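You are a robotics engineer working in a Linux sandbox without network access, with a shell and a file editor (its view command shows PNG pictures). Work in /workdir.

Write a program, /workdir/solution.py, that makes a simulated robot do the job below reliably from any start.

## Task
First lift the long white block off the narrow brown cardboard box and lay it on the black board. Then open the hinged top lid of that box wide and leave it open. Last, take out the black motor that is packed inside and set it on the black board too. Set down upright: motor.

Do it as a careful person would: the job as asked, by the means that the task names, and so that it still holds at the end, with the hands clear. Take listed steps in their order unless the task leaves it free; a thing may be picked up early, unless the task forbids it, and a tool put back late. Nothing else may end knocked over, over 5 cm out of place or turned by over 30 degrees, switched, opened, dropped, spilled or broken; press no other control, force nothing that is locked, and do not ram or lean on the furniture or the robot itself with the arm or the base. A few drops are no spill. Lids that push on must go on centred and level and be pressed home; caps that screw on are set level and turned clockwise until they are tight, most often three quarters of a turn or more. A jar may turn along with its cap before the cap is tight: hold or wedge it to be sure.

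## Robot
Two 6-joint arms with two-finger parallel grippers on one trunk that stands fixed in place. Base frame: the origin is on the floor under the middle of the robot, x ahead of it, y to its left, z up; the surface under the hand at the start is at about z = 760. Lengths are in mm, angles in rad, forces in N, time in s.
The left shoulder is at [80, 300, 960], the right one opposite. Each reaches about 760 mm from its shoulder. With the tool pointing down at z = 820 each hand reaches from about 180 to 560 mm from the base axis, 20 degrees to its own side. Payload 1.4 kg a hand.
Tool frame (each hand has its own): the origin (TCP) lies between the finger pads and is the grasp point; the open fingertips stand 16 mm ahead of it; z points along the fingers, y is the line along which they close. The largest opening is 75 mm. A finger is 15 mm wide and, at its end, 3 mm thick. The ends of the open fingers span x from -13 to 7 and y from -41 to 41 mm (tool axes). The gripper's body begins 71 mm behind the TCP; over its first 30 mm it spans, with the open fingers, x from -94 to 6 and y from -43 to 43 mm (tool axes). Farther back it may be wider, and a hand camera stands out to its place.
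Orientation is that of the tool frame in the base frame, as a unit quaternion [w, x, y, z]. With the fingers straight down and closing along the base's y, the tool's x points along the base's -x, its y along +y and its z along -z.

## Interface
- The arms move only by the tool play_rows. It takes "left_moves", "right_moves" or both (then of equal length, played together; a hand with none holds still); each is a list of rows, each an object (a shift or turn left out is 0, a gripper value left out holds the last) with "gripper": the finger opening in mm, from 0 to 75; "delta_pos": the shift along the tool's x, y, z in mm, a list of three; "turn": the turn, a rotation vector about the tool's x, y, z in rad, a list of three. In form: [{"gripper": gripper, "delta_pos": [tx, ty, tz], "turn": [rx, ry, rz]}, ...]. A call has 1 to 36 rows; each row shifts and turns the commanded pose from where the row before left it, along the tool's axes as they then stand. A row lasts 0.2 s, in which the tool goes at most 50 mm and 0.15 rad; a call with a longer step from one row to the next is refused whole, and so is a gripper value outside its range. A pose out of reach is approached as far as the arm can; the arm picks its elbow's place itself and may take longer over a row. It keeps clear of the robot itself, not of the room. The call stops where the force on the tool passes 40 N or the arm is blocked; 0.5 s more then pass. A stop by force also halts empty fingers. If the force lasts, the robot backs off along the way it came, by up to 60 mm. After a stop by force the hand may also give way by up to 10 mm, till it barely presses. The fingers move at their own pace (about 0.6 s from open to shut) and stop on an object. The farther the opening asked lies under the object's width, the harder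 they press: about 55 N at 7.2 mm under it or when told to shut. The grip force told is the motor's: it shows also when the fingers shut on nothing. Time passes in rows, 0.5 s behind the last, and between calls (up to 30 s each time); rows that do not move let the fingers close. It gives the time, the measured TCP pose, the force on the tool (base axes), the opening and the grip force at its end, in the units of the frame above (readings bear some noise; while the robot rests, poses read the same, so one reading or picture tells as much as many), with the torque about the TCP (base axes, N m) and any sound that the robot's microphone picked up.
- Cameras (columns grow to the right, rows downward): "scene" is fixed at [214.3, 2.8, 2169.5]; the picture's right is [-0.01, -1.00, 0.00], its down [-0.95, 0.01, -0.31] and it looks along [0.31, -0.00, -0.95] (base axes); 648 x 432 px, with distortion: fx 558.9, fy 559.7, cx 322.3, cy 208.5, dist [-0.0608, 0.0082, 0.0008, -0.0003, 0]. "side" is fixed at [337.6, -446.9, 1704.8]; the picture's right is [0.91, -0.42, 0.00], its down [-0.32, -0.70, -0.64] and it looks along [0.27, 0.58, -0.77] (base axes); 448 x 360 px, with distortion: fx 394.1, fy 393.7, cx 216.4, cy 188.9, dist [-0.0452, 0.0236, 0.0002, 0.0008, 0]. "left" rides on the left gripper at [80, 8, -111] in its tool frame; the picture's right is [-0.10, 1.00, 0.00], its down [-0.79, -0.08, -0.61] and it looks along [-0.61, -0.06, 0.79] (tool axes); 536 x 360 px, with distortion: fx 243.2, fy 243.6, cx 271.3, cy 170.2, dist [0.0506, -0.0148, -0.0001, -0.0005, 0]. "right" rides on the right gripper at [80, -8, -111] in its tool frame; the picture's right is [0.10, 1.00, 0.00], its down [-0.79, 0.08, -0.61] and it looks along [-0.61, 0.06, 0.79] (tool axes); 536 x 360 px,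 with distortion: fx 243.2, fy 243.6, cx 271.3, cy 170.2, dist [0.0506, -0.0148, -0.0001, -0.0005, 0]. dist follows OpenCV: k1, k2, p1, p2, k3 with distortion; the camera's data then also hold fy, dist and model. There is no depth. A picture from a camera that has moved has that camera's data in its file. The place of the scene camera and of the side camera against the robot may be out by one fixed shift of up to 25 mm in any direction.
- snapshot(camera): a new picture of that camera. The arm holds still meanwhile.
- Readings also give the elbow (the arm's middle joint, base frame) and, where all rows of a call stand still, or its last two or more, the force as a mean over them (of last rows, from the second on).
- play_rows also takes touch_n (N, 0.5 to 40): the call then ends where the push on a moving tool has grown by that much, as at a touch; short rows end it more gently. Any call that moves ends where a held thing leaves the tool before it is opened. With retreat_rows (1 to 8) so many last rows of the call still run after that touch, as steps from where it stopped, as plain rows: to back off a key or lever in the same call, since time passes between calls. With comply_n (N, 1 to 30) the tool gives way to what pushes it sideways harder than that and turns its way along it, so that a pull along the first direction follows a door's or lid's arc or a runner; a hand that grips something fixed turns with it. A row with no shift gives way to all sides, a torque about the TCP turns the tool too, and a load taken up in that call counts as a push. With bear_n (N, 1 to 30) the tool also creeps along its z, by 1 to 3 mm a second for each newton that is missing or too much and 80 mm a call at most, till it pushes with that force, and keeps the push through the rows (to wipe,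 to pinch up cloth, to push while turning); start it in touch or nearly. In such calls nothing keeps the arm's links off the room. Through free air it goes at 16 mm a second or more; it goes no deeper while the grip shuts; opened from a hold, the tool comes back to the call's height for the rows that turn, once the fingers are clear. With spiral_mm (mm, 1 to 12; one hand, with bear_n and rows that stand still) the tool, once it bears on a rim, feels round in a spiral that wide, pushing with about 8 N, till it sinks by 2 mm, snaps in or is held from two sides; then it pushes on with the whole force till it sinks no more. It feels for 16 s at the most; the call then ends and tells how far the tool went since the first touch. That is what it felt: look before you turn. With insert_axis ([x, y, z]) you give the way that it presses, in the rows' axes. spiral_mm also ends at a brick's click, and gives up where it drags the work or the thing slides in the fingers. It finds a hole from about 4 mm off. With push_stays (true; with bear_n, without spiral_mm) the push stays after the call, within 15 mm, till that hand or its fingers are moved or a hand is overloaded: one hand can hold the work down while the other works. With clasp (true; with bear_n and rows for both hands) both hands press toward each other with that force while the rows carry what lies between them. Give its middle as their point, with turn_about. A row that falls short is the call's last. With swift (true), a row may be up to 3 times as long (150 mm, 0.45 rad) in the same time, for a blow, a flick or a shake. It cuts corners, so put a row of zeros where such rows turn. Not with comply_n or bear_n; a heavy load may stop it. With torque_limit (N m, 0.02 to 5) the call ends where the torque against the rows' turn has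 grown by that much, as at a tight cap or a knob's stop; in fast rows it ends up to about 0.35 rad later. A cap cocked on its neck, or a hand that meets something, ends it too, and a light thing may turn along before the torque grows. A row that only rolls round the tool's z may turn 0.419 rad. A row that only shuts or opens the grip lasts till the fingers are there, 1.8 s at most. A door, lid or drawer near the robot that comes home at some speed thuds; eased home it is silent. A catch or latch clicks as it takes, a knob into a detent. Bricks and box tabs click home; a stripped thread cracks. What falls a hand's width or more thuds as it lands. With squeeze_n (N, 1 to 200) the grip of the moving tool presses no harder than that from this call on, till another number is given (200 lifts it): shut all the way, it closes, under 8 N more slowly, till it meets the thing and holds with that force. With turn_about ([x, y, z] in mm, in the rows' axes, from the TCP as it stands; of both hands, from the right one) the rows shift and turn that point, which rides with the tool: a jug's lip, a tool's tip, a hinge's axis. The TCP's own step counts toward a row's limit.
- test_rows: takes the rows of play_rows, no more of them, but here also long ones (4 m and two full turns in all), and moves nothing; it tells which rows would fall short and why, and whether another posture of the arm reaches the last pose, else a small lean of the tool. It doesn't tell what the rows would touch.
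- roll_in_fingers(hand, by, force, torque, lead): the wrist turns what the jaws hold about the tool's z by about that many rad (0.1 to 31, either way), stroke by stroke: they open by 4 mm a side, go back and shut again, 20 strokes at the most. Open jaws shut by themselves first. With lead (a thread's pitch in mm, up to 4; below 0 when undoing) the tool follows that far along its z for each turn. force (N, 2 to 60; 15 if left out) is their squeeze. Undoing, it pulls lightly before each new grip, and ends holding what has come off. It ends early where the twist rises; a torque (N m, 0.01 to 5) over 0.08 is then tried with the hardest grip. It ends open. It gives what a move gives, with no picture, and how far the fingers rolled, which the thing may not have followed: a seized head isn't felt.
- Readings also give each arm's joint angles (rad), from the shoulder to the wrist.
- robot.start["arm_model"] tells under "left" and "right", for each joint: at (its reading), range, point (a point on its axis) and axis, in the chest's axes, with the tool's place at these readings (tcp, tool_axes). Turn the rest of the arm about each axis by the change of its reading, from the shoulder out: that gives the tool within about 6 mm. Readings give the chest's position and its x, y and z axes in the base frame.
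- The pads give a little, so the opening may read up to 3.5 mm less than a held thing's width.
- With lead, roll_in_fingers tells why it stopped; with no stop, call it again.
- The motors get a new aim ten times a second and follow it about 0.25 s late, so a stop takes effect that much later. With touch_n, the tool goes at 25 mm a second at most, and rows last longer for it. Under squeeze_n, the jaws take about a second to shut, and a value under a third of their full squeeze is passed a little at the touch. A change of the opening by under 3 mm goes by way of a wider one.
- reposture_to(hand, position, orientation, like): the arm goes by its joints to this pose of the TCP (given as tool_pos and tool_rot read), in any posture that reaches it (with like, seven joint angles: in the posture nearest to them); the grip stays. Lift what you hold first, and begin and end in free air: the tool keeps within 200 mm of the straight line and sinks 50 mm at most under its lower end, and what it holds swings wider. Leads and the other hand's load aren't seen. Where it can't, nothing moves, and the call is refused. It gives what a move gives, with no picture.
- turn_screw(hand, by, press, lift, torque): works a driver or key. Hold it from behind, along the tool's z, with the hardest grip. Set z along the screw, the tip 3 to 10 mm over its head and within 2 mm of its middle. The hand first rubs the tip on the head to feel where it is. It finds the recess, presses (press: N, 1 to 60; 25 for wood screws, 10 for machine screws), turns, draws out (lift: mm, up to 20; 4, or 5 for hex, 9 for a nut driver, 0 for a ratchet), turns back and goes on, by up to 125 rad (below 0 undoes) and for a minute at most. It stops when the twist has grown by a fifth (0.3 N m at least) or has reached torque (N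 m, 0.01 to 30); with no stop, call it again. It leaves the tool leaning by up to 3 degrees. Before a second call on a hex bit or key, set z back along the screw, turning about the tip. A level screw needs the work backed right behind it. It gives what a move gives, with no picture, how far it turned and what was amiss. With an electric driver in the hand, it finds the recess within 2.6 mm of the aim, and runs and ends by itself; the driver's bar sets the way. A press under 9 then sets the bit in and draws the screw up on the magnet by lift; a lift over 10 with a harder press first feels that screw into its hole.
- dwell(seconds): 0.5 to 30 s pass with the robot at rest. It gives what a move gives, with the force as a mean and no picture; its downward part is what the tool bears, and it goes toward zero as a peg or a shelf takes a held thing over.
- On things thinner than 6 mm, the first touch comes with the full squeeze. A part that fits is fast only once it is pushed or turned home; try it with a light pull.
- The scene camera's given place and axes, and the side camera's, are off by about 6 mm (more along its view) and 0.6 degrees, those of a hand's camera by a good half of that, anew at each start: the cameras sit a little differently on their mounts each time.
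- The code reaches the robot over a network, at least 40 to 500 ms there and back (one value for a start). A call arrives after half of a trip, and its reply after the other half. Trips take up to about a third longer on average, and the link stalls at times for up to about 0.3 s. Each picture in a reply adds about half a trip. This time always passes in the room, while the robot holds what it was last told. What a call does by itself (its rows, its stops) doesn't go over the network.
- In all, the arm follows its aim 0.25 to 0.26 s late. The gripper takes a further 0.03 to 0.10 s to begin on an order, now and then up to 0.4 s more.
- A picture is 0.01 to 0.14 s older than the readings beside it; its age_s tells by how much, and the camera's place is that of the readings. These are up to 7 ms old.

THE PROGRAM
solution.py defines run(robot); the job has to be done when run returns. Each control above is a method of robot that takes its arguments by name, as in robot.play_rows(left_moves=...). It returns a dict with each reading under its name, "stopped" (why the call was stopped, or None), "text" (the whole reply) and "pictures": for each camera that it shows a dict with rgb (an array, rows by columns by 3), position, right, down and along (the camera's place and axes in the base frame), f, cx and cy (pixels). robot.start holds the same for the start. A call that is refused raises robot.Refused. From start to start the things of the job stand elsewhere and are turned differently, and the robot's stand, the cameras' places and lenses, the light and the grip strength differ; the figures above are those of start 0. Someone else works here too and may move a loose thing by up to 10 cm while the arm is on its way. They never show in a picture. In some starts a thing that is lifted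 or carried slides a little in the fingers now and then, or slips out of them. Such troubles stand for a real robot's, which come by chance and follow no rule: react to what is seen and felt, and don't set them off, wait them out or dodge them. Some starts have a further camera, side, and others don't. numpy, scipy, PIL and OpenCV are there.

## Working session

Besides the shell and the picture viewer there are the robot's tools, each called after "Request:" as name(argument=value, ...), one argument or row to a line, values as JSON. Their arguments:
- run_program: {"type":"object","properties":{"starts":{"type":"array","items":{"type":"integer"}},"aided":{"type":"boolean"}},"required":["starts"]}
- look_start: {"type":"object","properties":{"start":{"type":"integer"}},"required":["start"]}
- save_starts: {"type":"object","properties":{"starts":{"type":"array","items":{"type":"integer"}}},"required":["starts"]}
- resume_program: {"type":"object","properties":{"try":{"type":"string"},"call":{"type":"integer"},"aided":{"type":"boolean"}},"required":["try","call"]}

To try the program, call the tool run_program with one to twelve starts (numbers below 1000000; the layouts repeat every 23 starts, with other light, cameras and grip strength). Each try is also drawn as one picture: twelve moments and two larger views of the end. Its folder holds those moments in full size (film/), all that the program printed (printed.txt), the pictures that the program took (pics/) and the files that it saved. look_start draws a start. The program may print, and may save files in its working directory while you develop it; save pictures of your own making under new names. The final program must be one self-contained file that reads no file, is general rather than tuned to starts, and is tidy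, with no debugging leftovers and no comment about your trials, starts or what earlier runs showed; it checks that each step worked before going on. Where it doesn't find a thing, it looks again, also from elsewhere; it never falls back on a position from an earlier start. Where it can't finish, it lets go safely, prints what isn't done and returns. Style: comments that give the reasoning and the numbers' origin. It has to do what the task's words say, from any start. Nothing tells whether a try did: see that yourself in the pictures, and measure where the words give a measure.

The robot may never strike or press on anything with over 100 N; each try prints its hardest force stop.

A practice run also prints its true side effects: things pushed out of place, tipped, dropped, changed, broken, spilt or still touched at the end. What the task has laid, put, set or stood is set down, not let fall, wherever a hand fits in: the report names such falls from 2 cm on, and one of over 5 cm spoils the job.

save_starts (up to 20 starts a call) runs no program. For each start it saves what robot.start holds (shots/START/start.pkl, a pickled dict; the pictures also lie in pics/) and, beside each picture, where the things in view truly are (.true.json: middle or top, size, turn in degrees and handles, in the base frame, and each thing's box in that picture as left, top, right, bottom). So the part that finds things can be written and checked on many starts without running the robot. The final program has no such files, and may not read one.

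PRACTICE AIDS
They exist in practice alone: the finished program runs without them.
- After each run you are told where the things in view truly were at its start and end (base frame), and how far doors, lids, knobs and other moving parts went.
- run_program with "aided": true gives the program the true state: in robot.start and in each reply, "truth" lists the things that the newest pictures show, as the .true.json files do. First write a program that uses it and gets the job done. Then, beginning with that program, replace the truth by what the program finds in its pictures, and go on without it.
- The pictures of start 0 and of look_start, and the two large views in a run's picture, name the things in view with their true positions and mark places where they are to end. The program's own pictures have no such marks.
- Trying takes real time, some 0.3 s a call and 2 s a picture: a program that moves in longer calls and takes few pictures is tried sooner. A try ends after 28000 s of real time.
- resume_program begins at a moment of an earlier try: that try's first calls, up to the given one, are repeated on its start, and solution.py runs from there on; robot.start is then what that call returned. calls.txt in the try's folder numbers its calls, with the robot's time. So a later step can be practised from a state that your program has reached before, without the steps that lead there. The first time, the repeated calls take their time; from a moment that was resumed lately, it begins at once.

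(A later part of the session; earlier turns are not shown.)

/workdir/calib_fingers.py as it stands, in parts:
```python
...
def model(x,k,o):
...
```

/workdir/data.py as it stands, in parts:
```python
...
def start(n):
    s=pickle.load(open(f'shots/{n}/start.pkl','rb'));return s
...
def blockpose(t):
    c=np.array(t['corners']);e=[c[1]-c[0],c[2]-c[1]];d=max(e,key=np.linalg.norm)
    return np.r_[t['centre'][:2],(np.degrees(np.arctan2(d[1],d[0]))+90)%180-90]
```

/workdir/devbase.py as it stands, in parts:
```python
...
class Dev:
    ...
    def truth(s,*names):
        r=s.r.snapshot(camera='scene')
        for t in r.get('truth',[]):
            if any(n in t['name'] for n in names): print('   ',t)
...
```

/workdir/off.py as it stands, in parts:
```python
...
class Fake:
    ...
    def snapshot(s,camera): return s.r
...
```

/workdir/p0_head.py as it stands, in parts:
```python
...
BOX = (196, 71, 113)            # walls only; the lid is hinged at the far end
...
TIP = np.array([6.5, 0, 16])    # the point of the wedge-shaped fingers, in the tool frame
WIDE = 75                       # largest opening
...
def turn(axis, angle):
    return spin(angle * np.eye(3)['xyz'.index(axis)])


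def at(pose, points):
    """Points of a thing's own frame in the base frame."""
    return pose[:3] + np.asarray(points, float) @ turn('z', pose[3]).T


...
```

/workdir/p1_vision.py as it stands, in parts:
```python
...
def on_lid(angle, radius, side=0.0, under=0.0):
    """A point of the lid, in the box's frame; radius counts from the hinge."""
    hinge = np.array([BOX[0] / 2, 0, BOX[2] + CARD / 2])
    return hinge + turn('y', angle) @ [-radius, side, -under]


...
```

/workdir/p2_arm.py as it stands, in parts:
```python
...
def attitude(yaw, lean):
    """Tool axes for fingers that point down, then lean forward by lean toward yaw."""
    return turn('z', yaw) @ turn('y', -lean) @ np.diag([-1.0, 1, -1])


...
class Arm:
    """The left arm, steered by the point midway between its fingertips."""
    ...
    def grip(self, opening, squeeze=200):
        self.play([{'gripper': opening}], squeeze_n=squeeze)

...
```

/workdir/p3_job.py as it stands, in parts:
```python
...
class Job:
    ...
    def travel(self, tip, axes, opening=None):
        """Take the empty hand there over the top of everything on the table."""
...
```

```bash
cd /workdir; cut -c1-230 runs/015_start2/log.txt | head -70
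```

```text
> survey
     fit ['SHUT_BOX'] W [592.5 148.5 760.    0.5] [-0.  0.] 1.00 108
     fit ['BOARD_TOP'] W [584.8 -87.8 760.   88.4] [-0.  0.] 0.97 88
> calibrate
   t6 mv 3 tip [390.9 298.6 927.6] aim [393.  299.7 933. ] lean 0 F [-1  0 -2] op 75.2  
   t10 mv 15 tip [ 487.9  301.9 1086.9] aim [ 490.   299.9 1079.1] lean 89 F [ 2 -1  1] op 75.2  
< calibrate None
> align_with_box
   t13 mv 12 tip [477.7 148.9 994.4] aim [477.6 147.5 995. ] lean 17 F [-9  4 -6] op 75.2  
  view 2 block [617,151,883] top 891 | board [584,-76] -92 | lid -0 | box [591,160,816] 90 0
     fit ['SHUT_BOX'] W [596.2 153.3 768.    2. ] [-2.  -5.4] 0.96 108
< align_with_box True
< survey None
> transfer block
> find block
   t15 mv 1 tip [481.3 146.7 996.7] aim [ 481.3  149.2 1003. ] lean 14 F [12 -4  6] op 75.2  
  view 3 block [617,151,883] top 891 | board [584,-76] -92 | lid -0 | box [591,160,816] 90 0
     fit ['SHUT_BOX']  [594.1 151.4 765.8   0.5] [0.2 0.9] 0.96 102
     fit ['BLOCK_SIDES'] W [619.6 141.1 880.7  11.7] [-0. -0.] 0.93 43
< find [619.6 141.1 880.7  11.7]
> pick block
   t17 mv 3 tip [586.9 134.5 945.9] aim [590.2 135.  939.7] lean 28 F [-13   5  -5] op 49.9  
  view 4 block [617,151,883] top 891 | board [584,-76] -92 | lid -0 | box [591,160,816] 90 0
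     fit ['SHUT_BOX']  [593.1 150.1 767.8   1. ] [-0.4  0. ] 0.93 44
     fit ['BLOCK_SIDES']  [620.  141.8 882.9  13.4] [0.2 0. ] 1.00 43
   t19 mv 5 tip [621.6 138.8 913.1] aim [620.  141.8 906.9] lean 31 F [-6  2 -1] op 49.9  
  view 5 block [617,151,883] top 891 | board [584,-76] -92 | lid -0 | box [591,160,816] 90 0
     fit ['SHUT_BOX']  [597.  151.1 770.8   1.2] [-0.3 -0.2] 0.84 38
     fit ['BLOCK_SIDES']  [623.2 143.  886.3  13.5] [-0. -0.] 1.00 43
   t20 mv 1 tip [627.3 143.2 912.9] aim [623.2 143.  910.3] lean 31 F [-1  0  0] op 49.9  
  view 6 block [617,151,883] top 891 | board [584,-76] -92 | lid -0 | box [591,160,816] 90 0
     fit ['SHUT_BOX']  [598.8 150.9 771.7   1.2] [-0.2  0.1] 0.83 35
     fit ['BLOCK_SIDES']  [624.1 142.6 887.5  13.5] [-0.1  0.1] 1.00 43
   t21 mv 1 tip [623.4 144.5 907.5] aim [624.1 142.6 911.5] lean 30 F [-1  1 -1] op 49.9  
  view 7 block [617,151,883] top 891 | board [584,-76] -92 | lid -0 | box [591,160,816] 90 0
     fit ['SHUT_BOX']  [600.9 150.2 773.6   1.1] [-0.1 -0.3] 0.82 34
     fit ['BLOCK_SIDES']  [626.4 141.8 889.7  13.3] [-0.1  0.1] 1.00 43
   t22 mv 1 tip [628.2 142.2 911.8] aim [626.4 141.8 913.7] lean 30 F [ 5 -3 -1] op 49.9  
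  view 8 block [617,151,883] top 891 | board [584,-76] -92 | lid -0 | box [591,160,816] 90 0
     fit ['SHUT_BOX']  [604.5 148.9 779.1   1.1] [-0.1 -0.7] 0.85 34
     fit ['BLOCK_SIDES']  [630.  140.6 895.4  13.3] [-0.1  0.2] 1.00 43
   t24 mv 1 tip [617.3 145.2 897.2] aim [630.  140.6 919.4] lean 26 F [-5  2 -3] op 49.9 stopped in row 1 (left hand): the force on the tool passed its limit at 40 N (the readings are from after the stop); the commanded pose is no
< pick None
   t25 grip 1 tip [617.6 145.  897.5] aim None lean 26 F [-1  0 -3] op 49.9  
   t27 mv 5 tip [585.2 145.4 969.7] aim [581.6 145.  957.5] lean 28 F [ 5 -1  3] op 49.9  
> find block
   t28 mv 3 tip [ 492.3  145.  1016.8] aim [ 489.5  146.7 1014.1] lean 18 F [ 2 -2  3] op 75.1  
  view 9 block [617,151,883] top 891 | board [584,-76] -92 | lid -0 | box [591,160,816] 90 0
     fit ['SHUT_BOX']  [600.7 152.7 775.9  -0.4] [0.4 0.6] 0.31 87
     fit ['SHUT_BOX'] W [584.2 159.7 756.7   0.2] [-0.6  2.7] 0.93 57
   t30 mv 1 tip [464.6 158.7 987. ] aim [469.2 159.3 991.7] lean 15 F [ 9 -3  4] op 75.1  
  view 10 block [617,151,883] top 891 | board [584,-76] -92 | lid -0 | box [591,160,816] 90 0
     fit ['SHUT_BOX']  [594.3 153.7 764.5   0.1] [ 1.8 -1.9] 0.96 108
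     fit ['BLOCK_SIDES'] W [619.9 142.3 879.4  10.7] [-0. -0.] 0.81 43
< find [619.9 142.3 879.4  10.7]
> pick block
   t33 mv 4 tip [591.8 138.  946.7] aim [590.4 136.7 938.4] lean 28 F [-13   4  -4] op 50.1  
  view 11 block [617,151,883] top 891 | board [584,-76] -92 | lid -0 | box [591,160,816] 90 0
     fit ['SHUT_BOX']  [598.4 147.9 777.6   0.5] [-0.6 -1.7] 0.91 46
     fit ['BLOCK_SIDES']  [625.1 139.  892.7  12.7] [ 0.  -0.1] 1.00 43
   t35 mv 4 tip [622.8 136.1 917.6] aim [625.1 139.  916.7] lean 30 F [-2  1 -1] op 50.1  
  view 12 block [617,151,883] top 891 | board [584,-76] -92 | lid -0 | box [591,160,816] 90 0
     fit ['SHUT_BOX']  [597.6 151.5 772.    0.8] [-0.3  1.4] 0.84 38
     fit ['BLOCK_SIDES']  [623.7 143.1 887.3  13. ] [0. 0.] 1.00 43
   t36 mv 1 tip [626.5 141.3 914. ] aim [623.7 143.1 911.3] lean 31 F [-12   4  -2] op 50.1  
  view 13 block [617,151,883] top 891 | board [584,-76] -92 | lid -0 | box [591,160,816] 90 0
     fit ['SHUT_BOX']  [598.6 150.2 773.4   0.6] [-0.1 -0.2] 0.83 36
     fit ['BLOCK_SIDES']  [624.1 141.6 889.1  12.9] [-0.1 -0. ] 1.00 43
   t37 mv 1 tip [624.7 143.2 911. ] aim [624.1 141.6 913.1] lean 30 F [-13   3  -3] op 50.1  
  view 14 block [617,151,883] top 891 | board [584,-76] -92 | lid -0 | box [591,160,816] 90 0
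```

```bash
cd /workdir && ls runs/015_start2 runs/015_start2/film | head -80; cut -c1-400 runs/015_start2/log.txt | sed -n '70,100p'; sed -n 1,30p runs/015_start2/calls.txt | cut -c1-200
```

```text
runs/015_start2:
calls.txt
film
film.png
log.txt
ov001.jpg
ov002_left.jpg
ov003_left.jpg
ov004_left.jpg
ov005_left.jpg
ov006_left.jpg
ov007_left.jpg
ov008_left.jpg
ov009_left.jpg
ov010_left.jpg
ov011_left.jpg
ov012_left.jpg
ov013_left.jpg
ov014_left.jpg
ov015_left.jpg
pics
printed.txt
solution.py
view002.pkl
view003.pkl
view004.pkl
view005.pkl
view006.pkl
view007.pkl
view008.pkl
view009.pkl
view010.pkl
view011.pkl
view012.pkl
view013.pkl
view014.pkl
view015.pkl

runs/015_start2/film:
00_0s.png
01_2s.png
02_2s.png
03_10s.png
04_15s.png
05_20s.png
06_20s.png
07_27s.png
08_33s.png
09_38s.png
10_38s.png
11_42s.png
  view 14 block [617,151,883] top 891 | board [584,-76] -92 | lid -0 | box [591,160,816] 90 0
     fit ['SHUT_BOX']  [600.  150.9 772.6   0.6] [-0.   0.1] 0.85 34
     fit ['BLOCK_SIDES']  [625.3 142.3 888.6  12.9] [-0.1  0.1] 1.00 43
   t38 mv 2 tip [623.9 141.3 880.9] aim [625.3 142.3 891.6] lean 29 F [ 7 -2  6] op 50.1  
  view 15 block [617,151,883] top 891 | board [584,-76] -92 | lid -0 | box [591,160,816] 90 0
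     fit ['SHUT_BOX']  [609.7 151.5 765.9   0.1] [-0.5 -0.6] 0.76 29
     fit ['BLOCK_SIDES']  [610.9 140.9 881.6  12.9] [-0.   0.2] 0.86 43
< pick None
   t40 grip 1 tip [628.  141.4 888.5] aim None lean 30 F [12 -4  3] op 50.1  
   t41 mv 5 tip [611.2 145.  948.3] aim [616.  141.4 948.5] lean 29 F [-14   5  -4] op 50.1  
> find block
   t42 mv 4 tip [599.2 148.8 937.1] aim [ 494.7  151.2 1000.9] lean 26 F [-5  2 -2] op 57.8 stopped in row 2 (left hand): the force on the tool passed its limit at 40 N (the readings are from after the stop); the commanded pose is now the measured one 
< EXC find Unfinished('the arm was stopped on its way')
< EXC transfer Unfinished('the arm was stopped on its way')
1 1.9 s play_rows
2 2.0 s snapshot
3 5.9 s play_rows
4 9.5 s play_rows
5 9.6 s snapshot
6 12.8 s play_rows
7 12.9 s snapshot
8 15.0 s play_rows
9 15.1 s snapshot
10 17.1 s play_rows
11 17.2 s snapshot
12 19.0 s play_rows
13 19.2 s snapshot
14 20.2 s play_rows
15 20.3 s snapshot
16 21.4 s play_rows
17 21.5 s snapshot
18 22.5 s play_rows
19 22.6 s snapshot
20 23.9 s play_rows
21 24.8 s play_rows
22 26.6 s play_rows
23 27.8 s play_rows
24 27.9 s snapshot
25 30.5 s play_rows
26 30.6 s snapshot
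27 33.0 s play_rows
28 33.1 s snapshot
29 34.8 s play_rows
30 34.9 s snapshot
```

View /workdir/runs/015_start2/film.png

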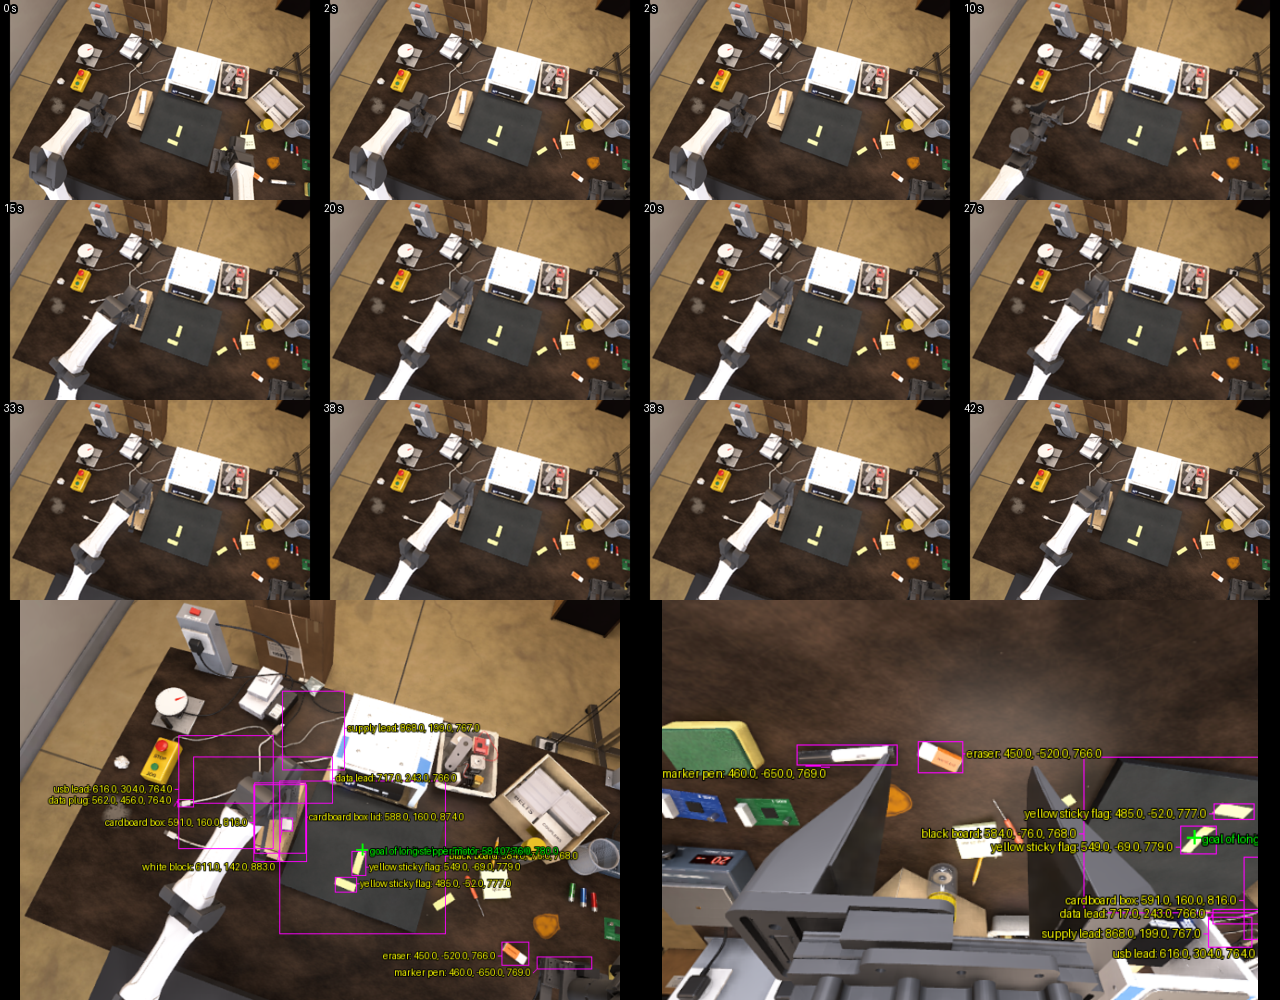

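```bash
cd /workdir && cat off.py data.py t10.py | head -80; cat > t12.py <<'EOF'
exec(open('off.py').read())
np.set_printoptions(precision=2,suppress=True,linewidth=200)
r=Fake(2);a=Arm(r)
for k,v in a.model.items(): print(k,v)
print(a.chest,a.shoulder)
print([ (n,np.round(Fake(n).start['chest position'],0)) for n in range(0,23)])
EOF
python3 t12.py
```

```text
from data import *
import time,sys,types
exec(open('p0_head.py').read()+open('p1_vision.py').read()+open('p2_arm.py').read())
np.set_printoptions(precision=1,suppress=True,linewidth=200)
class Fake:
    def __init__(s,n): s.start=start(n)
    def snapshot(s,camera): return s.r
def load(arm,f):
    r,l=pickle.load(open(f,'rb'));arm.robot.r=r;arm.reading=l;return arm.view()
def overlay(im,view,outline,fit):
    px,_,_=project(view,outline,np.r_[fit.pose,fit.tilt])
    for q,a,g in zip(px,fit.seen,fit.found):
        if a: cv2.circle(im,tuple(np.int32(q*16)),14,(0,200,0) if g else (0,0,255),-1,cv2.LINE_AA,4)
def bgr(v): return np.ascontiguousarray(v.rgb[:,:,::-1].astype(np.uint8))
import pickle,json,glob,numpy as np
def start(n):
    s=pickle.load(open(f'shots/{n}/start.pkl','rb'));return s
def truth(n,cam='scene'):
    T={}
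    for c in ('scene','side','left','right'):
        try:
            for t in json.load(open(f'shots/{n}/pics/000_{c}.true.json'))['things']: T.setdefault(t['name'],t)
        except FileNotFoundError: pass
    return T
def blockpose(t):
    c=np.array(t['corners']);e=[c[1]-c[0],c[2]-c[1]];d=max(e,key=np.linalg.norm)
    return np.r_[t['centre'][:2],(np.degrees(np.arctan2(d[1],d[0]))+90)%180-90]
from off import *
def getview(f):
    d=pickle.load(open(f,'rb'));v=View(d['picture'],d['place'],d['axes'],d['pivot']);v.clear=d['clear'];return v,d
if __name__=='__main__':
  for n in (3,4,5,8):
    v,d=getview(f'runs/012_start0/view{n:03d}.pkl');b=locate(v,SHUT_BOX,d['box'],(5,5,4,1.5,1.2));v.straighten(-np.r_[b.tilt,0])
    for sz in (2,.1):
        f=locate(v,BLOCK_SIDES,b.pose+[0,0,115,0],(110,60,sz,90,.3),True);print(within(b.pose,f.pose[:3]),f.pose[3],f.share(),f.seen.sum())
at [ 0.    0.47  0.    1.63  1.04  1.58 -0.01]
range [[-2.58  3.02]
 [-1.54  2.06]
 [ 0.    0.  ]
 [ 0.03  3.05]
 [-1.54  1.54]
 [ 0.03  3.11]
 [-2.06  2.06]]
point [[ 60.  300.  -40.9]
 [ 80.  299.9   0. ]
 [ 80.  299.9   0. ]
 [198.5 299.3 235.9]
 [440.8 298.1 165.9]
 [481.1 297.9  92.3]
 [442.  298.3  56.6]]
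axis [[ 0.    0.   -1.  ]
 [ 0.    1.    0.  ]
 [ 0.    0.    0.  ]
 [ 0.    1.    0.  ]
 [ 0.    1.    0.  ]
 [ 1.   -0.    0.01]
 [-0.01 -0.01  1.  ]]
tcp [399.4 299.6 -74.9]
tool_axes [[-1.    0.01 -0.01]
 [ 0.01  1.    0.01]
 [ 0.01  0.01 -1.  ]]
[ -0.   -0.1 960. ] [ 60.  299.9 919.1]
[(0, array([  0.,  -0., 960.])), (1, array([ -0.,   0., 960.])), (2, array([ -0.,  -0., 960.])), (3, array([ -0.,  -0., 960.])), (4, array([ -0.,  -0., 960.])), (5, array([ -0.,   0., 960.])), (6, array([ -0.,  -0., 960.])), (7, array([  0.,   0., 960.])), (8, array([ -0.,  -0., 960.])), (9, array([  0.,   0., 960.])), (10, array([ -0.,   0., 960.])), (11, array([  0.,  -0., 960.])), (12, array([  0.,  -0., 960.])), (13, array([  0.,  -0., 960.])), (14, array([ -0.,  -0., 960.])), (15, array([ -0.,  -0., 960.])), (16, array([ -0.,  -0., 960.])), (17, array([ -0.,  -0., 960.])), (18, array([ -0.,   0., 960.])), (19, array([  0.,   0., 960.])), (20, array([  0.,   0., 960.])), (21, array([  0.,   0., 960.])), (22, array([  0.,   0., 960.]))]
```

```bash
cd /workdir && cat > t12.py <<'EOF'
exec(open('off.py').read())
exec(open('p3_job.py').read())
np.set_printoptions(precision=2,suppress=True,linewidth=200)
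r=Fake(2);a=Arm(r)
def ik(self,tip,axes):
        model = self.model
        free = np.nonzero(np.ptp(model['range'], axis=1) > 0.2)[0]
        low, high = (model['range'][free] + [0.06, -0.06]).T
        def miss(angles):
            turns = Rotation.from_rotvec(model['axis'][free] * (angles - model['at'][free])[:, None])
            place, frame = model['tcp'], model['tool_axes'].T @ self.twist
            for point, matrix in zip(model['point'][free][::-1], turns.as_matrix()[::-1]):
                place, frame = point + matrix @ (place - point), matrix @ frame
            return np.r_[self.chest + place + frame @ TIP - tip, 200 * (frame - axes).ravel()]
        first = np.clip(model['at'][free], low + 0.01, high - 0.01)
        s=least_squares(miss, first, bounds=(low, high), ftol=1e-3, max_nfev=25)
        return s.x,s.cost
def bend(tip,yaw,lean):
    q,c=ik(a,np.array(tip,float),attitude(yaw,lean));return '%3.0f'%np.degrees(q[2]-.244) if c<.5 else '  -'
print('leans',list(range(10,75,5)))
for tip,yaw in (([630,140.6,919],13),([630,140.6,880],13),([640,145,915],13),([640,145,880],13),([640,145,880],-13),([591,160,815],0),([591,160,905],0),([591,210,815],0),([591,210,905],0),([512,160,872],0),([533,160,957],0),([691,160,815],0),([691,160,905],0),([591,60,815],0),([591,60,905],0),([560,0,830],-20),([560,0,905],-20),([500,-50,830],-30)):
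    print(tip,yaw,' '.join(bend(tip,yaw,l) for l in range(10,75,5)))
box=np.array([591,160,760,0.])
for angle in (17, 19, 30, 45, 60, 75, 90, 105, 120, 130, 140):
    radius = np.interp(angle, (17, 19, 30, 105, 140), (BOX[0] + 35, 165, 165, 142, 112))
    lean = np.interp(angle, (90, 140), (85, 70))
    print(angle,at(box,on_lid(angle,radius)),bend(at(box,on_lid(angle,radius)),0,lean))
for n in range(23):
    T=truth(n);print(n,T['cardboard box']['centre'],blockpose(T['white block']),T['black board']['centre'],T['black board']['yaw'])
EOF
python3 t12.py
```

```text
leans [10, 15, 20, 25, 30, 35, 40, 45, 50, 55, 60, 65, 70]
[630, 140.6, 919] 13   -   -   -   -   -   -  29  43  54  62  70  77  82
[630, 140.6, 880] 13   -   -   -   -   -  23  39  50  60  67  74  80  85
[640, 145, 915] 13   -   -   -   -   -   -  23  40  51  60  68  75  80
[640, 145, 880] 13   -   -   -   -   -  12  34  47  56  65  72  78  83
[640, 145, 880] -13   -   -   -   -   -  28  44  56  65  73  80  86  91
[591, 160, 815] 0   -   -  26  42  54  64  72  80  86  92  97 102 105
[591, 160, 905] 0   -   -   -  19  38  51  61  70  78  85  92  97 102
[591, 210, 815] 0   -   9  35  49  60  69  77  84  91  97 102 106 109
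[591, 210, 905] 0   -   -   -  30  45  57  67  75  83  90  96 101 106
[512, 160, 872] 0  37  49  59  68  76  84  91  97 103 109 114 119 123
[533, 160, 957] 0   -   -  25  41  52  62  71  79  86  93 100 106 111
[691, 160, 815] 0   -   -   -   -   -   -  17  37  49  58  65  71  75
[691, 160, 905] 0   -   -   -   -   -   -   -  16  37  49  59  66  72
[591, 60, 815] 0   -   -   -  -0  31  45  56  64  72  78  83  88  92
[591, 60, 905] 0   -   -   -   -   -  26  42  53  63  70  77  83  89
[560, 0, 830] -20   -   -   -  -0  33  47  58  67  75  82  87  92  96
[560, 0, 905] -20   -   -   -   -  -0  33  47  58  67  75  82  88  94
[500, -50, 830] -30   -   -   -  32  47  58  67  75  83  89  94  99 103
17 [468.09 160.   941.54] 138
19 [532.99 160.   927.72] 125
30 [546.11 160.   956.5 ] 121
45 [575.58 160.   987.42] 111
60 [ 611.1   160.   1008.93] 101
75 [ 649.87  160.   1020.05]  89
90 [ 689.   160.  1020.6]  77
105 [ 725.75  160.   1011.16]  61
120 [753.57 160.   985.84]  46
130 [766.5  160.   966.36]  35
140 [774.8  160.   945.99]  25
0 [591.0, 160.0, 816.0] [592.   156.   -24.36] [515.0, -78.0, 768.0] -170.0
1 [591.0, 160.0, 816.0] [613.   160.     0.49] [492.0, -98.0, 768.0] -96.0
2 [591.0, 160.0, 816.0] [617.   151.    12.26] [584.0, -76.0, 768.0] -92.0
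3 [591.0, 160.0, 816.0] [579.   170.    19.52] [492.0, -97.0, 768.0] -3.0
4 [591.0, 210.0, 816.0] [586.   191.     3.91] [503.0, -85.0, 769.0] -17.0
5 [591.0, 210.0, 816.0] [582.   208.   -26.35] [584.0, -26.0, 768.0] -92.0
6 [591.0, 160.0, 816.0] [603.   141.    -6.82] [506.0, -157.0, 769.0] 7.0
7 [591.0, 160.0, 816.0] [606.   141.    -6.34] [545.0, -146.0, 769.0] 91.0
8 [591.0, 160.0, 816.0] [634.   151.    24.16] [532.0, -131.0, 769.0] 81.0
9 [591.0, 160.0, 816.0] [568.   152.    -2.94] [584.0, -76.0, 768.0] -92.0
10 [591.0, 160.0, 816.0] [635.   158.    -5.86] [529.0, -151.0, 769.0] 176.0
11 [591.0, 160.0, 816.0] [558.   172.    -2.94] [584.0, -76.0, 768.0] -92.0
12 [591.0, 160.0, 816.0] [613.   160.     0.49] [487.0, -99.0, 768.0] 87.0
13 [591.0, 210.0, 816.0] [583.   214.    -0.98] [542.0, -65.0, 769.0] -102.0
14 [591.0, 160.0, 816.0] [590.   160.   -30.05] [453.0, -123.0, 768.0] 177.0
15 [591.0, 160.0, 816.0] [574.  157.   -4.4] [491.0, -84.0, 768.0] -169.0
16 [591.0, 210.0, 816.0] [633.   207.    30.05] [482.0, -68.0, 769.0] 105.0
17 [591.0, 160.0, 816.0] [623.   152.     5.86] [584.0, -76.0, 768.0] -92.0
18 [591.0, 210.0, 816.0] [564.   228.     3.42] [473.0, -71.0, 768.0] 175.0
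19 [591.0, 210.0, 816.0] [604.   214.   -24.36] [584.0, -26.0, 768.0] -92.0
20 [591.0, 160.0, 816.0] [613.   160.     0.49] [547.0, -113.0, 768.0] 179.0
21 [591.0, 160.0, 816.0] [613.   160.     0.49] [493.0, -116.0, 769.0] -98.0
22 [591.0, 160.0, 816.0] [622.   146.   -18.43] [507.0, -84.0, 768.0] -1.0
```

```bash
cd /workdir && for s in 1 7; do echo == $s; awk '/> transfer motor/{f=1} f' runs/015_start$s/log.txt | sed -e 's/block \[[^|]*| board[^|]*|//' | cut -c1-150 | head -32; done
```

```text
== 1
> transfer motor
> find motor
   t84 mv 1 tip [471.9 153.7 998.9] aim [472.5 154.1 996.2] lean 16 F [0 0 1] op 74.7  
  view 23  lid 150 | motor [587,159,796] 90 0 | box [585,159,816] 90 0
     fit ['OPEN_BOX']  [586.2 155.4 761.1   0.8] [ 0.1 -0.4] 1.00 74
     fit ['MOTOR_TOP'] W [585.7 155.7 764.1 -89.3] [-0. -0.] 1.00 40
< find [585.7 155.7 764.1 -89.3]
> pick motor
   t86 mv 3 tip [554.3 149.3 930.9] aim [555.7 155.2 933. ] lean 22 F [-13   4  -4] op 14.6  
   t86 mv 1 tip [554.2 154.2 901.3] aim [555.7 155.2 909.1] lean 21 F [-3  1 -1] op 14.6  
  view 24  lid 150 | motor [587,159,796] 90 0 | box [585,159,816] 90 0
     fit ['OPEN_BOX']  [586.2 157.7 762.8   1.1] [0.1 0. ] 1.00 32
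     fit ['MOTOR_TOP']  [590.9 158.2 764.8 -88.4] [ 0. -0.] 1.00 40
   t89 mv 6 tip [590.6 160.3 847. ] aim [590.9 158.2 839.8] lean 22 F [-13   3  -2] op 14.6  
  view 25  lid 150 | motor [587,159,796] 90 0 | box [585,159,816] 90 0
     fit ['OPEN_BOX']  [586.2 157.2 762.6   1.1] [ 0.  -0.1] 0.92 25
     fit ['MOTOR_TOP']  [591.8 157.4 764.2 -88.8] [ 0.  -0.1] 0.97 40
   t90 mv 1 tip [593.1 158.7 840.1] aim [591.8 157.4 839.2] lean 22 F [-10   2  -1] op 14.6  
  view 26  lid 150 | motor [587,159,796] 90 0 | box [585,159,816] 90 0
     fit ['OPEN_BOX']  [586.2 156.2 762.9   1.1] [-0.  -0.1] 1.00 24
     fit ['MOTOR_TOP']  [591.6 156.5 764.4 -88.6] [ 0.  -0.1] 0.95 40
   t91 mv 1 tip [594.  157.3 840.5] aim [591.6 156.5 839.4] lean 22 F [-2  1  2] op 14.6  
  view 27  lid 150 | motor [587,159,796] 90 0 | box [585,159,816] 90 0
     fit ['OPEN_BOX']  [586.3 155.2 763.1   1. ] [-0.  0.] 1.00 24
     fit ['MOTOR_TOP']  [591.2 155.5 764.8 -88.8] [ 0.  -0.1] 0.95 40
   t92 mv 1 tip [591.8 156.8 840. ] aim [591.2 155.5 839.8] lean 22 F [-7  2 -1] op 14.6  
  view 28  lid 150 | motor [587,159,796] 90 0 | box [585,159,816] 90 0
     fit ['OPEN_BOX']  [586.3 154.3 762.9   0.9] [-0.   0.2] 0.96 23
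     fit ['MOTOR_TOP']  [590.7 154.6 764.6 -88.7] [ 0.  -0.1] 0.95 40
   t93 mv 1 tip [591.5 155.  839.9] aim [590.7 154.6 839.6] lean 22 F [3 0 2] op 14.6  
  view 29  lid 150 | motor [587,159,796] 90 0 | box [585,159,816] 90 0
     fit ['OPEN_BOX']  [586.3 153.9 762.9   0.9] [-0.  0.] 0.96 24
== 7
> transfer motor
> find motor
   t95 mv 1 tip [472.8 159.7 994.4] aim [474.1 159.6 993.2] lean 16 F [0 0 1] op 75.0  
  view 27  lid 141.4 | motor [589,161,796] 90 0 | box [588,161,816] 90 0
     fit ['OPEN_BOX']  [588.9 163.2 758.4   1.3] [-0.   0.1] 1.00 84
     fit ['MOTOR_TOP'] W [585.7 163.3 764.  -88.2] [ 0.  -0.1] 1.00 40
< find [585.7 163.3 764.  -88.2]
> pick motor
   t97 mv 3 tip [552.9 158.2 930.2] aim [555.7 162.6 933. ] lean 22 F [-11   4  -3] op 13.7  
   t98 mv 1 tip [558.7 162.8 899.8] aim [555.7 162.6 906.4] lean 22 F [13 -4  3] op 13.7  
  view 28  lid 141.4 | motor [589,161,796] 90 0 | box [588,161,816] 90 0
     fit ['OPEN_BOX']  [589.  162.7 757.6   1.5] [-0.  -0.5] 1.00 33
     fit ['MOTOR_TOP']  [590.  162.7 761.7 -88.8] [ 0.  -0.1] 1.00 40
   t100 mv 6 tip [588.2 163.2 845.6] aim [590.  162.7 836.7] lean 22 F [-10   2  -1] op 13.7  
  view 29  lid 141.4 | motor [589,161,796] 90 0 | box [588,161,816] 90 0
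     fit ['OPEN_BOX']  [589.  162.3 756.6   1.5] [0. 0.] 0.86 28
     fit ['MOTOR_TOP']  [590.5 162.2 759.8 -88.4] [ 0.  -0.1] 0.97 40
   t101 mv 1 tip [592.3 162.2 835.6] aim [590.5 162.2 834.8] lean 23 F [-9  2  0] op 13.7  
  view 30  lid 141.4 | motor [589,161,796] 90 0 | box [588,161,816] 90 0
     fit ['OPEN_BOX']  [589.  161.8 756.6   1.6] [-0. -0.] 0.85 26
     fit ['MOTOR_TOP']  [591.1 161.7 759.1 -88.4] [ 0.  -0.1] 0.95 40
   t103 mv 3 tip [593.4 161.9 813.5] aim [591.1 161.7 809.6] lean 22 F [0 0 1] op 13.7  
  view 31  lid 141.4 | motor [589,161,796] 90 0 | box [588,161,816] 90 0
     fit ['OPEN_BOX']  [589.  161.9 756.9   1.5] [-0.  0.] 0.95 22
     fit ['MOTOR_TOP']  [591.4 161.8 759.2 -88.4] [ 0. -0.] 0.97 33
   t104 mv 1 tip [592.7 161.9 809.4] aim [591.4 161.8 809.7] lean 22 F [ 6 -2  4] op 13.7  
  view 32  lid 141.4 | motor [589,161,796] 90 0 | box [588,161,816] 90 0
     fit ['OPEN_BOX']  [589.  161.7 757.    1.4] [-0.   0.1] 0.90 20
     fit ['MOTOR_TOP']  [591.4 161.7 759.3 -88.3] [ 0.  -0.1] 0.97 33
   t105 grip 1 tip [592.8 162.1 809.3] aim None lean 22 F [-1 -1  2] op 4.6  
< pick [591.4 161.7 759.3 -88.3]
> put motor
```

```bash
cd /workdir && for s in 1 3 4 5 6 7 8; do echo == $s; grep -o 'board \[[^|]*' runs/015_start$s/log.txt | uniq | head -5 | tr '\n' ' '; grep -o 'box \[[^|]*' runs/015_start$s/log.txt | uniq | head -8| tr '\n' ' ';  grep -o 'block \[[^|]*' runs/015_start$s/log.txt | uniq | head -8| tr '\n' ' '; echo; done; ls runs/015_start4 runs/015_start4/pics
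```

```text
== 1
board [492,-98] -96  box [591,160,816] 90 0 box [585,159,816] 90 0 block [613,160,883] top 891  block [544,11,901] top 910  block [553,6,808] top 817  block [552,7,785] top 793  
== 3
board [492,-97] -3  box [591,160,816] 90 0 box [584,163,816] 90 0 box [584,162,817] 90 0 box [584,162,816] 90 0 block [579,170,883] top 891  block [490,-26,908] top 916  block [524,-25,808] top 816  block [529,-24,785] top 793  
== 4

== 5
board [584,-26] -92  box [591,210,816] 90 0 box [577,211,830] 90 8 box [589,210,816] 90 0 box [581,212,816] 90 0 box [581,211,817] 90 1 box [581,211,816] 90 0 block [582,208,883] top 891  block [574,66,911] top 920  block [591,64,816] top 824  block [598,64,785] top 793  
== 6
board [506,-157] 7  box [591,160,816] 90 0 block [603,141,883] top 891  
== 7
board [545,-146] 91  box [591,160,816] 90 0 box [589,161,816] 90 0 box [589,161,817] 90 0 box [588,161,816] 90 0 block [606,141,883] top 891  block [522,-38,914] top 923  block [551,-37,807] top 815  block [560,-40,785] top 793  
== 8
board [532,-131] 81  box [591,160,816] 90 0 box [577,162,832] 90 10 box [587,162,816] 90 0 box [576,163,831] 90 9 box [586,162,816] 90 0 box [586,163,816] 90 0 block [634,151,883] top 891  block [563,-22,907] top 917  block [565,-28,819] top 829  block [564,-30,785] top 793  
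runs/015_start4:
calls.txt
film
film.png
log.txt
ov001.jpg
pics
printed.txt
solution.py

runs/015_start4/pics:
000_left.json
000_left.png
000_right.json
000_right.png
000_scene.json
000_scene.png
000_side.json
000_side.png
002_scene.json
002_scene.png
006_left.json
006_left.png
008_left.json
008_left.png
010_left.json
010_left.png
013_left.json
013_left.png
```

```bash
cd /workdir && python3 mont.py v/a.png 2 1 runs/015_start4/pics/0{06,08,10,13}_left.png; cat mont.py
```

```text
import sys,cv2,numpy as np,glob
# usage: mont.py out cols scale files...
out,cols,sc=sys.argv[1],int(sys.argv[2]),float(sys.argv[3]);fs=sys.argv[4:]
ims=[]
for f in fs:
    i=cv2.imread(f)
    if 'left' in f or 'right' in f: i=np.ascontiguousarray(i[::-1,::-1])
    i=cv2.resize(i,(int(536*sc),int(360*sc)),interpolation=cv2.INTER_CUBIC if sc>=1 else cv2.INTER_AREA)
    cv2.putText(i,f.split('/')[-1][:-4],(4,14),0,.5,(0,255,255),1);ims.append(i)
while len(ims)%cols: ims.append(ims[0]*0)
cv2.imwrite(out,np.vstack([np.hstack(ims[i:i+cols]) for i in range(0,len(ims),cols)]))
```

View /workdir/v/a.png

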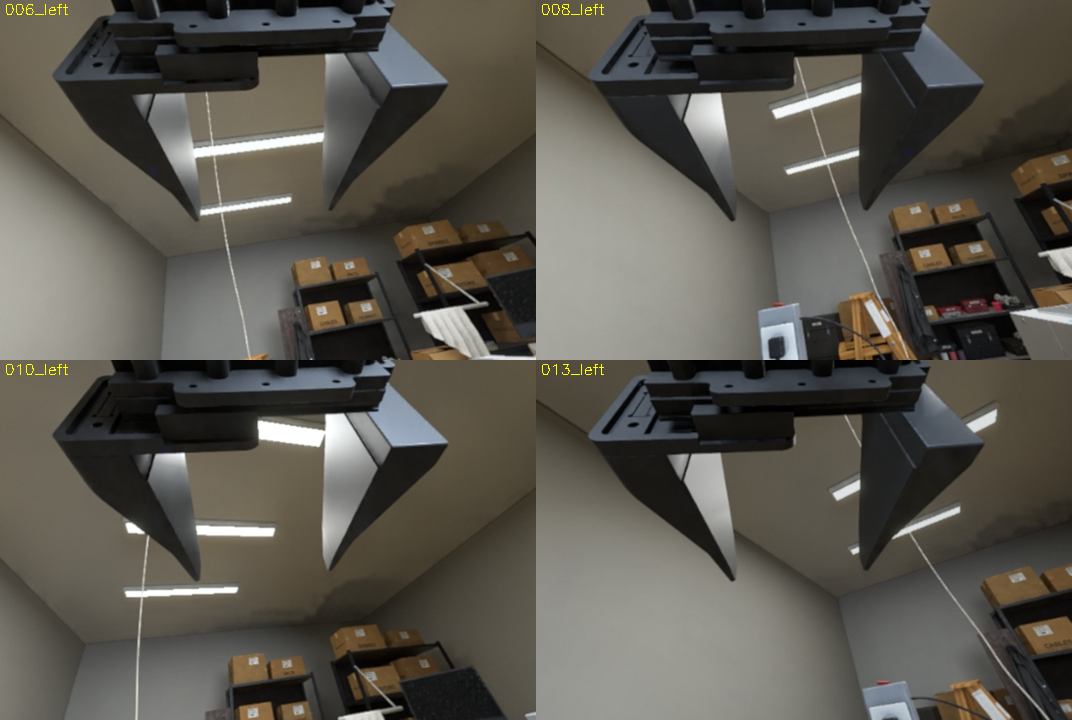

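```bash
cd /workdir
cat > x1.py <<'EOF'

def run(robot):
    import pickle
    job=Job(robot);arm=job.arm;out=[]
    for yaw,lean in ((0,88),(30,88),(55,85),(15,100)):
        job.travel(arm.shoulder + turn('z', yaw) @ [430, 0, 160], attitude(yaw, lean), WIDE)
        pair=[]
        for op in (0,WIDE):
            arm.grip(op)
            pair.append((robot.snapshot(camera='left')['pictures']['left'],arm.opening))
        out.append(pair)
    pickle.dump((out,arm.mount),open('pairs.pkl','wb'))
EOF
cat build.sh; ./build.sh x1.py
```

```text
#!/bin/bash
cat p0_head.py p1_vision.py p2_arm.py p3_job.py "$@" > solution.py
```

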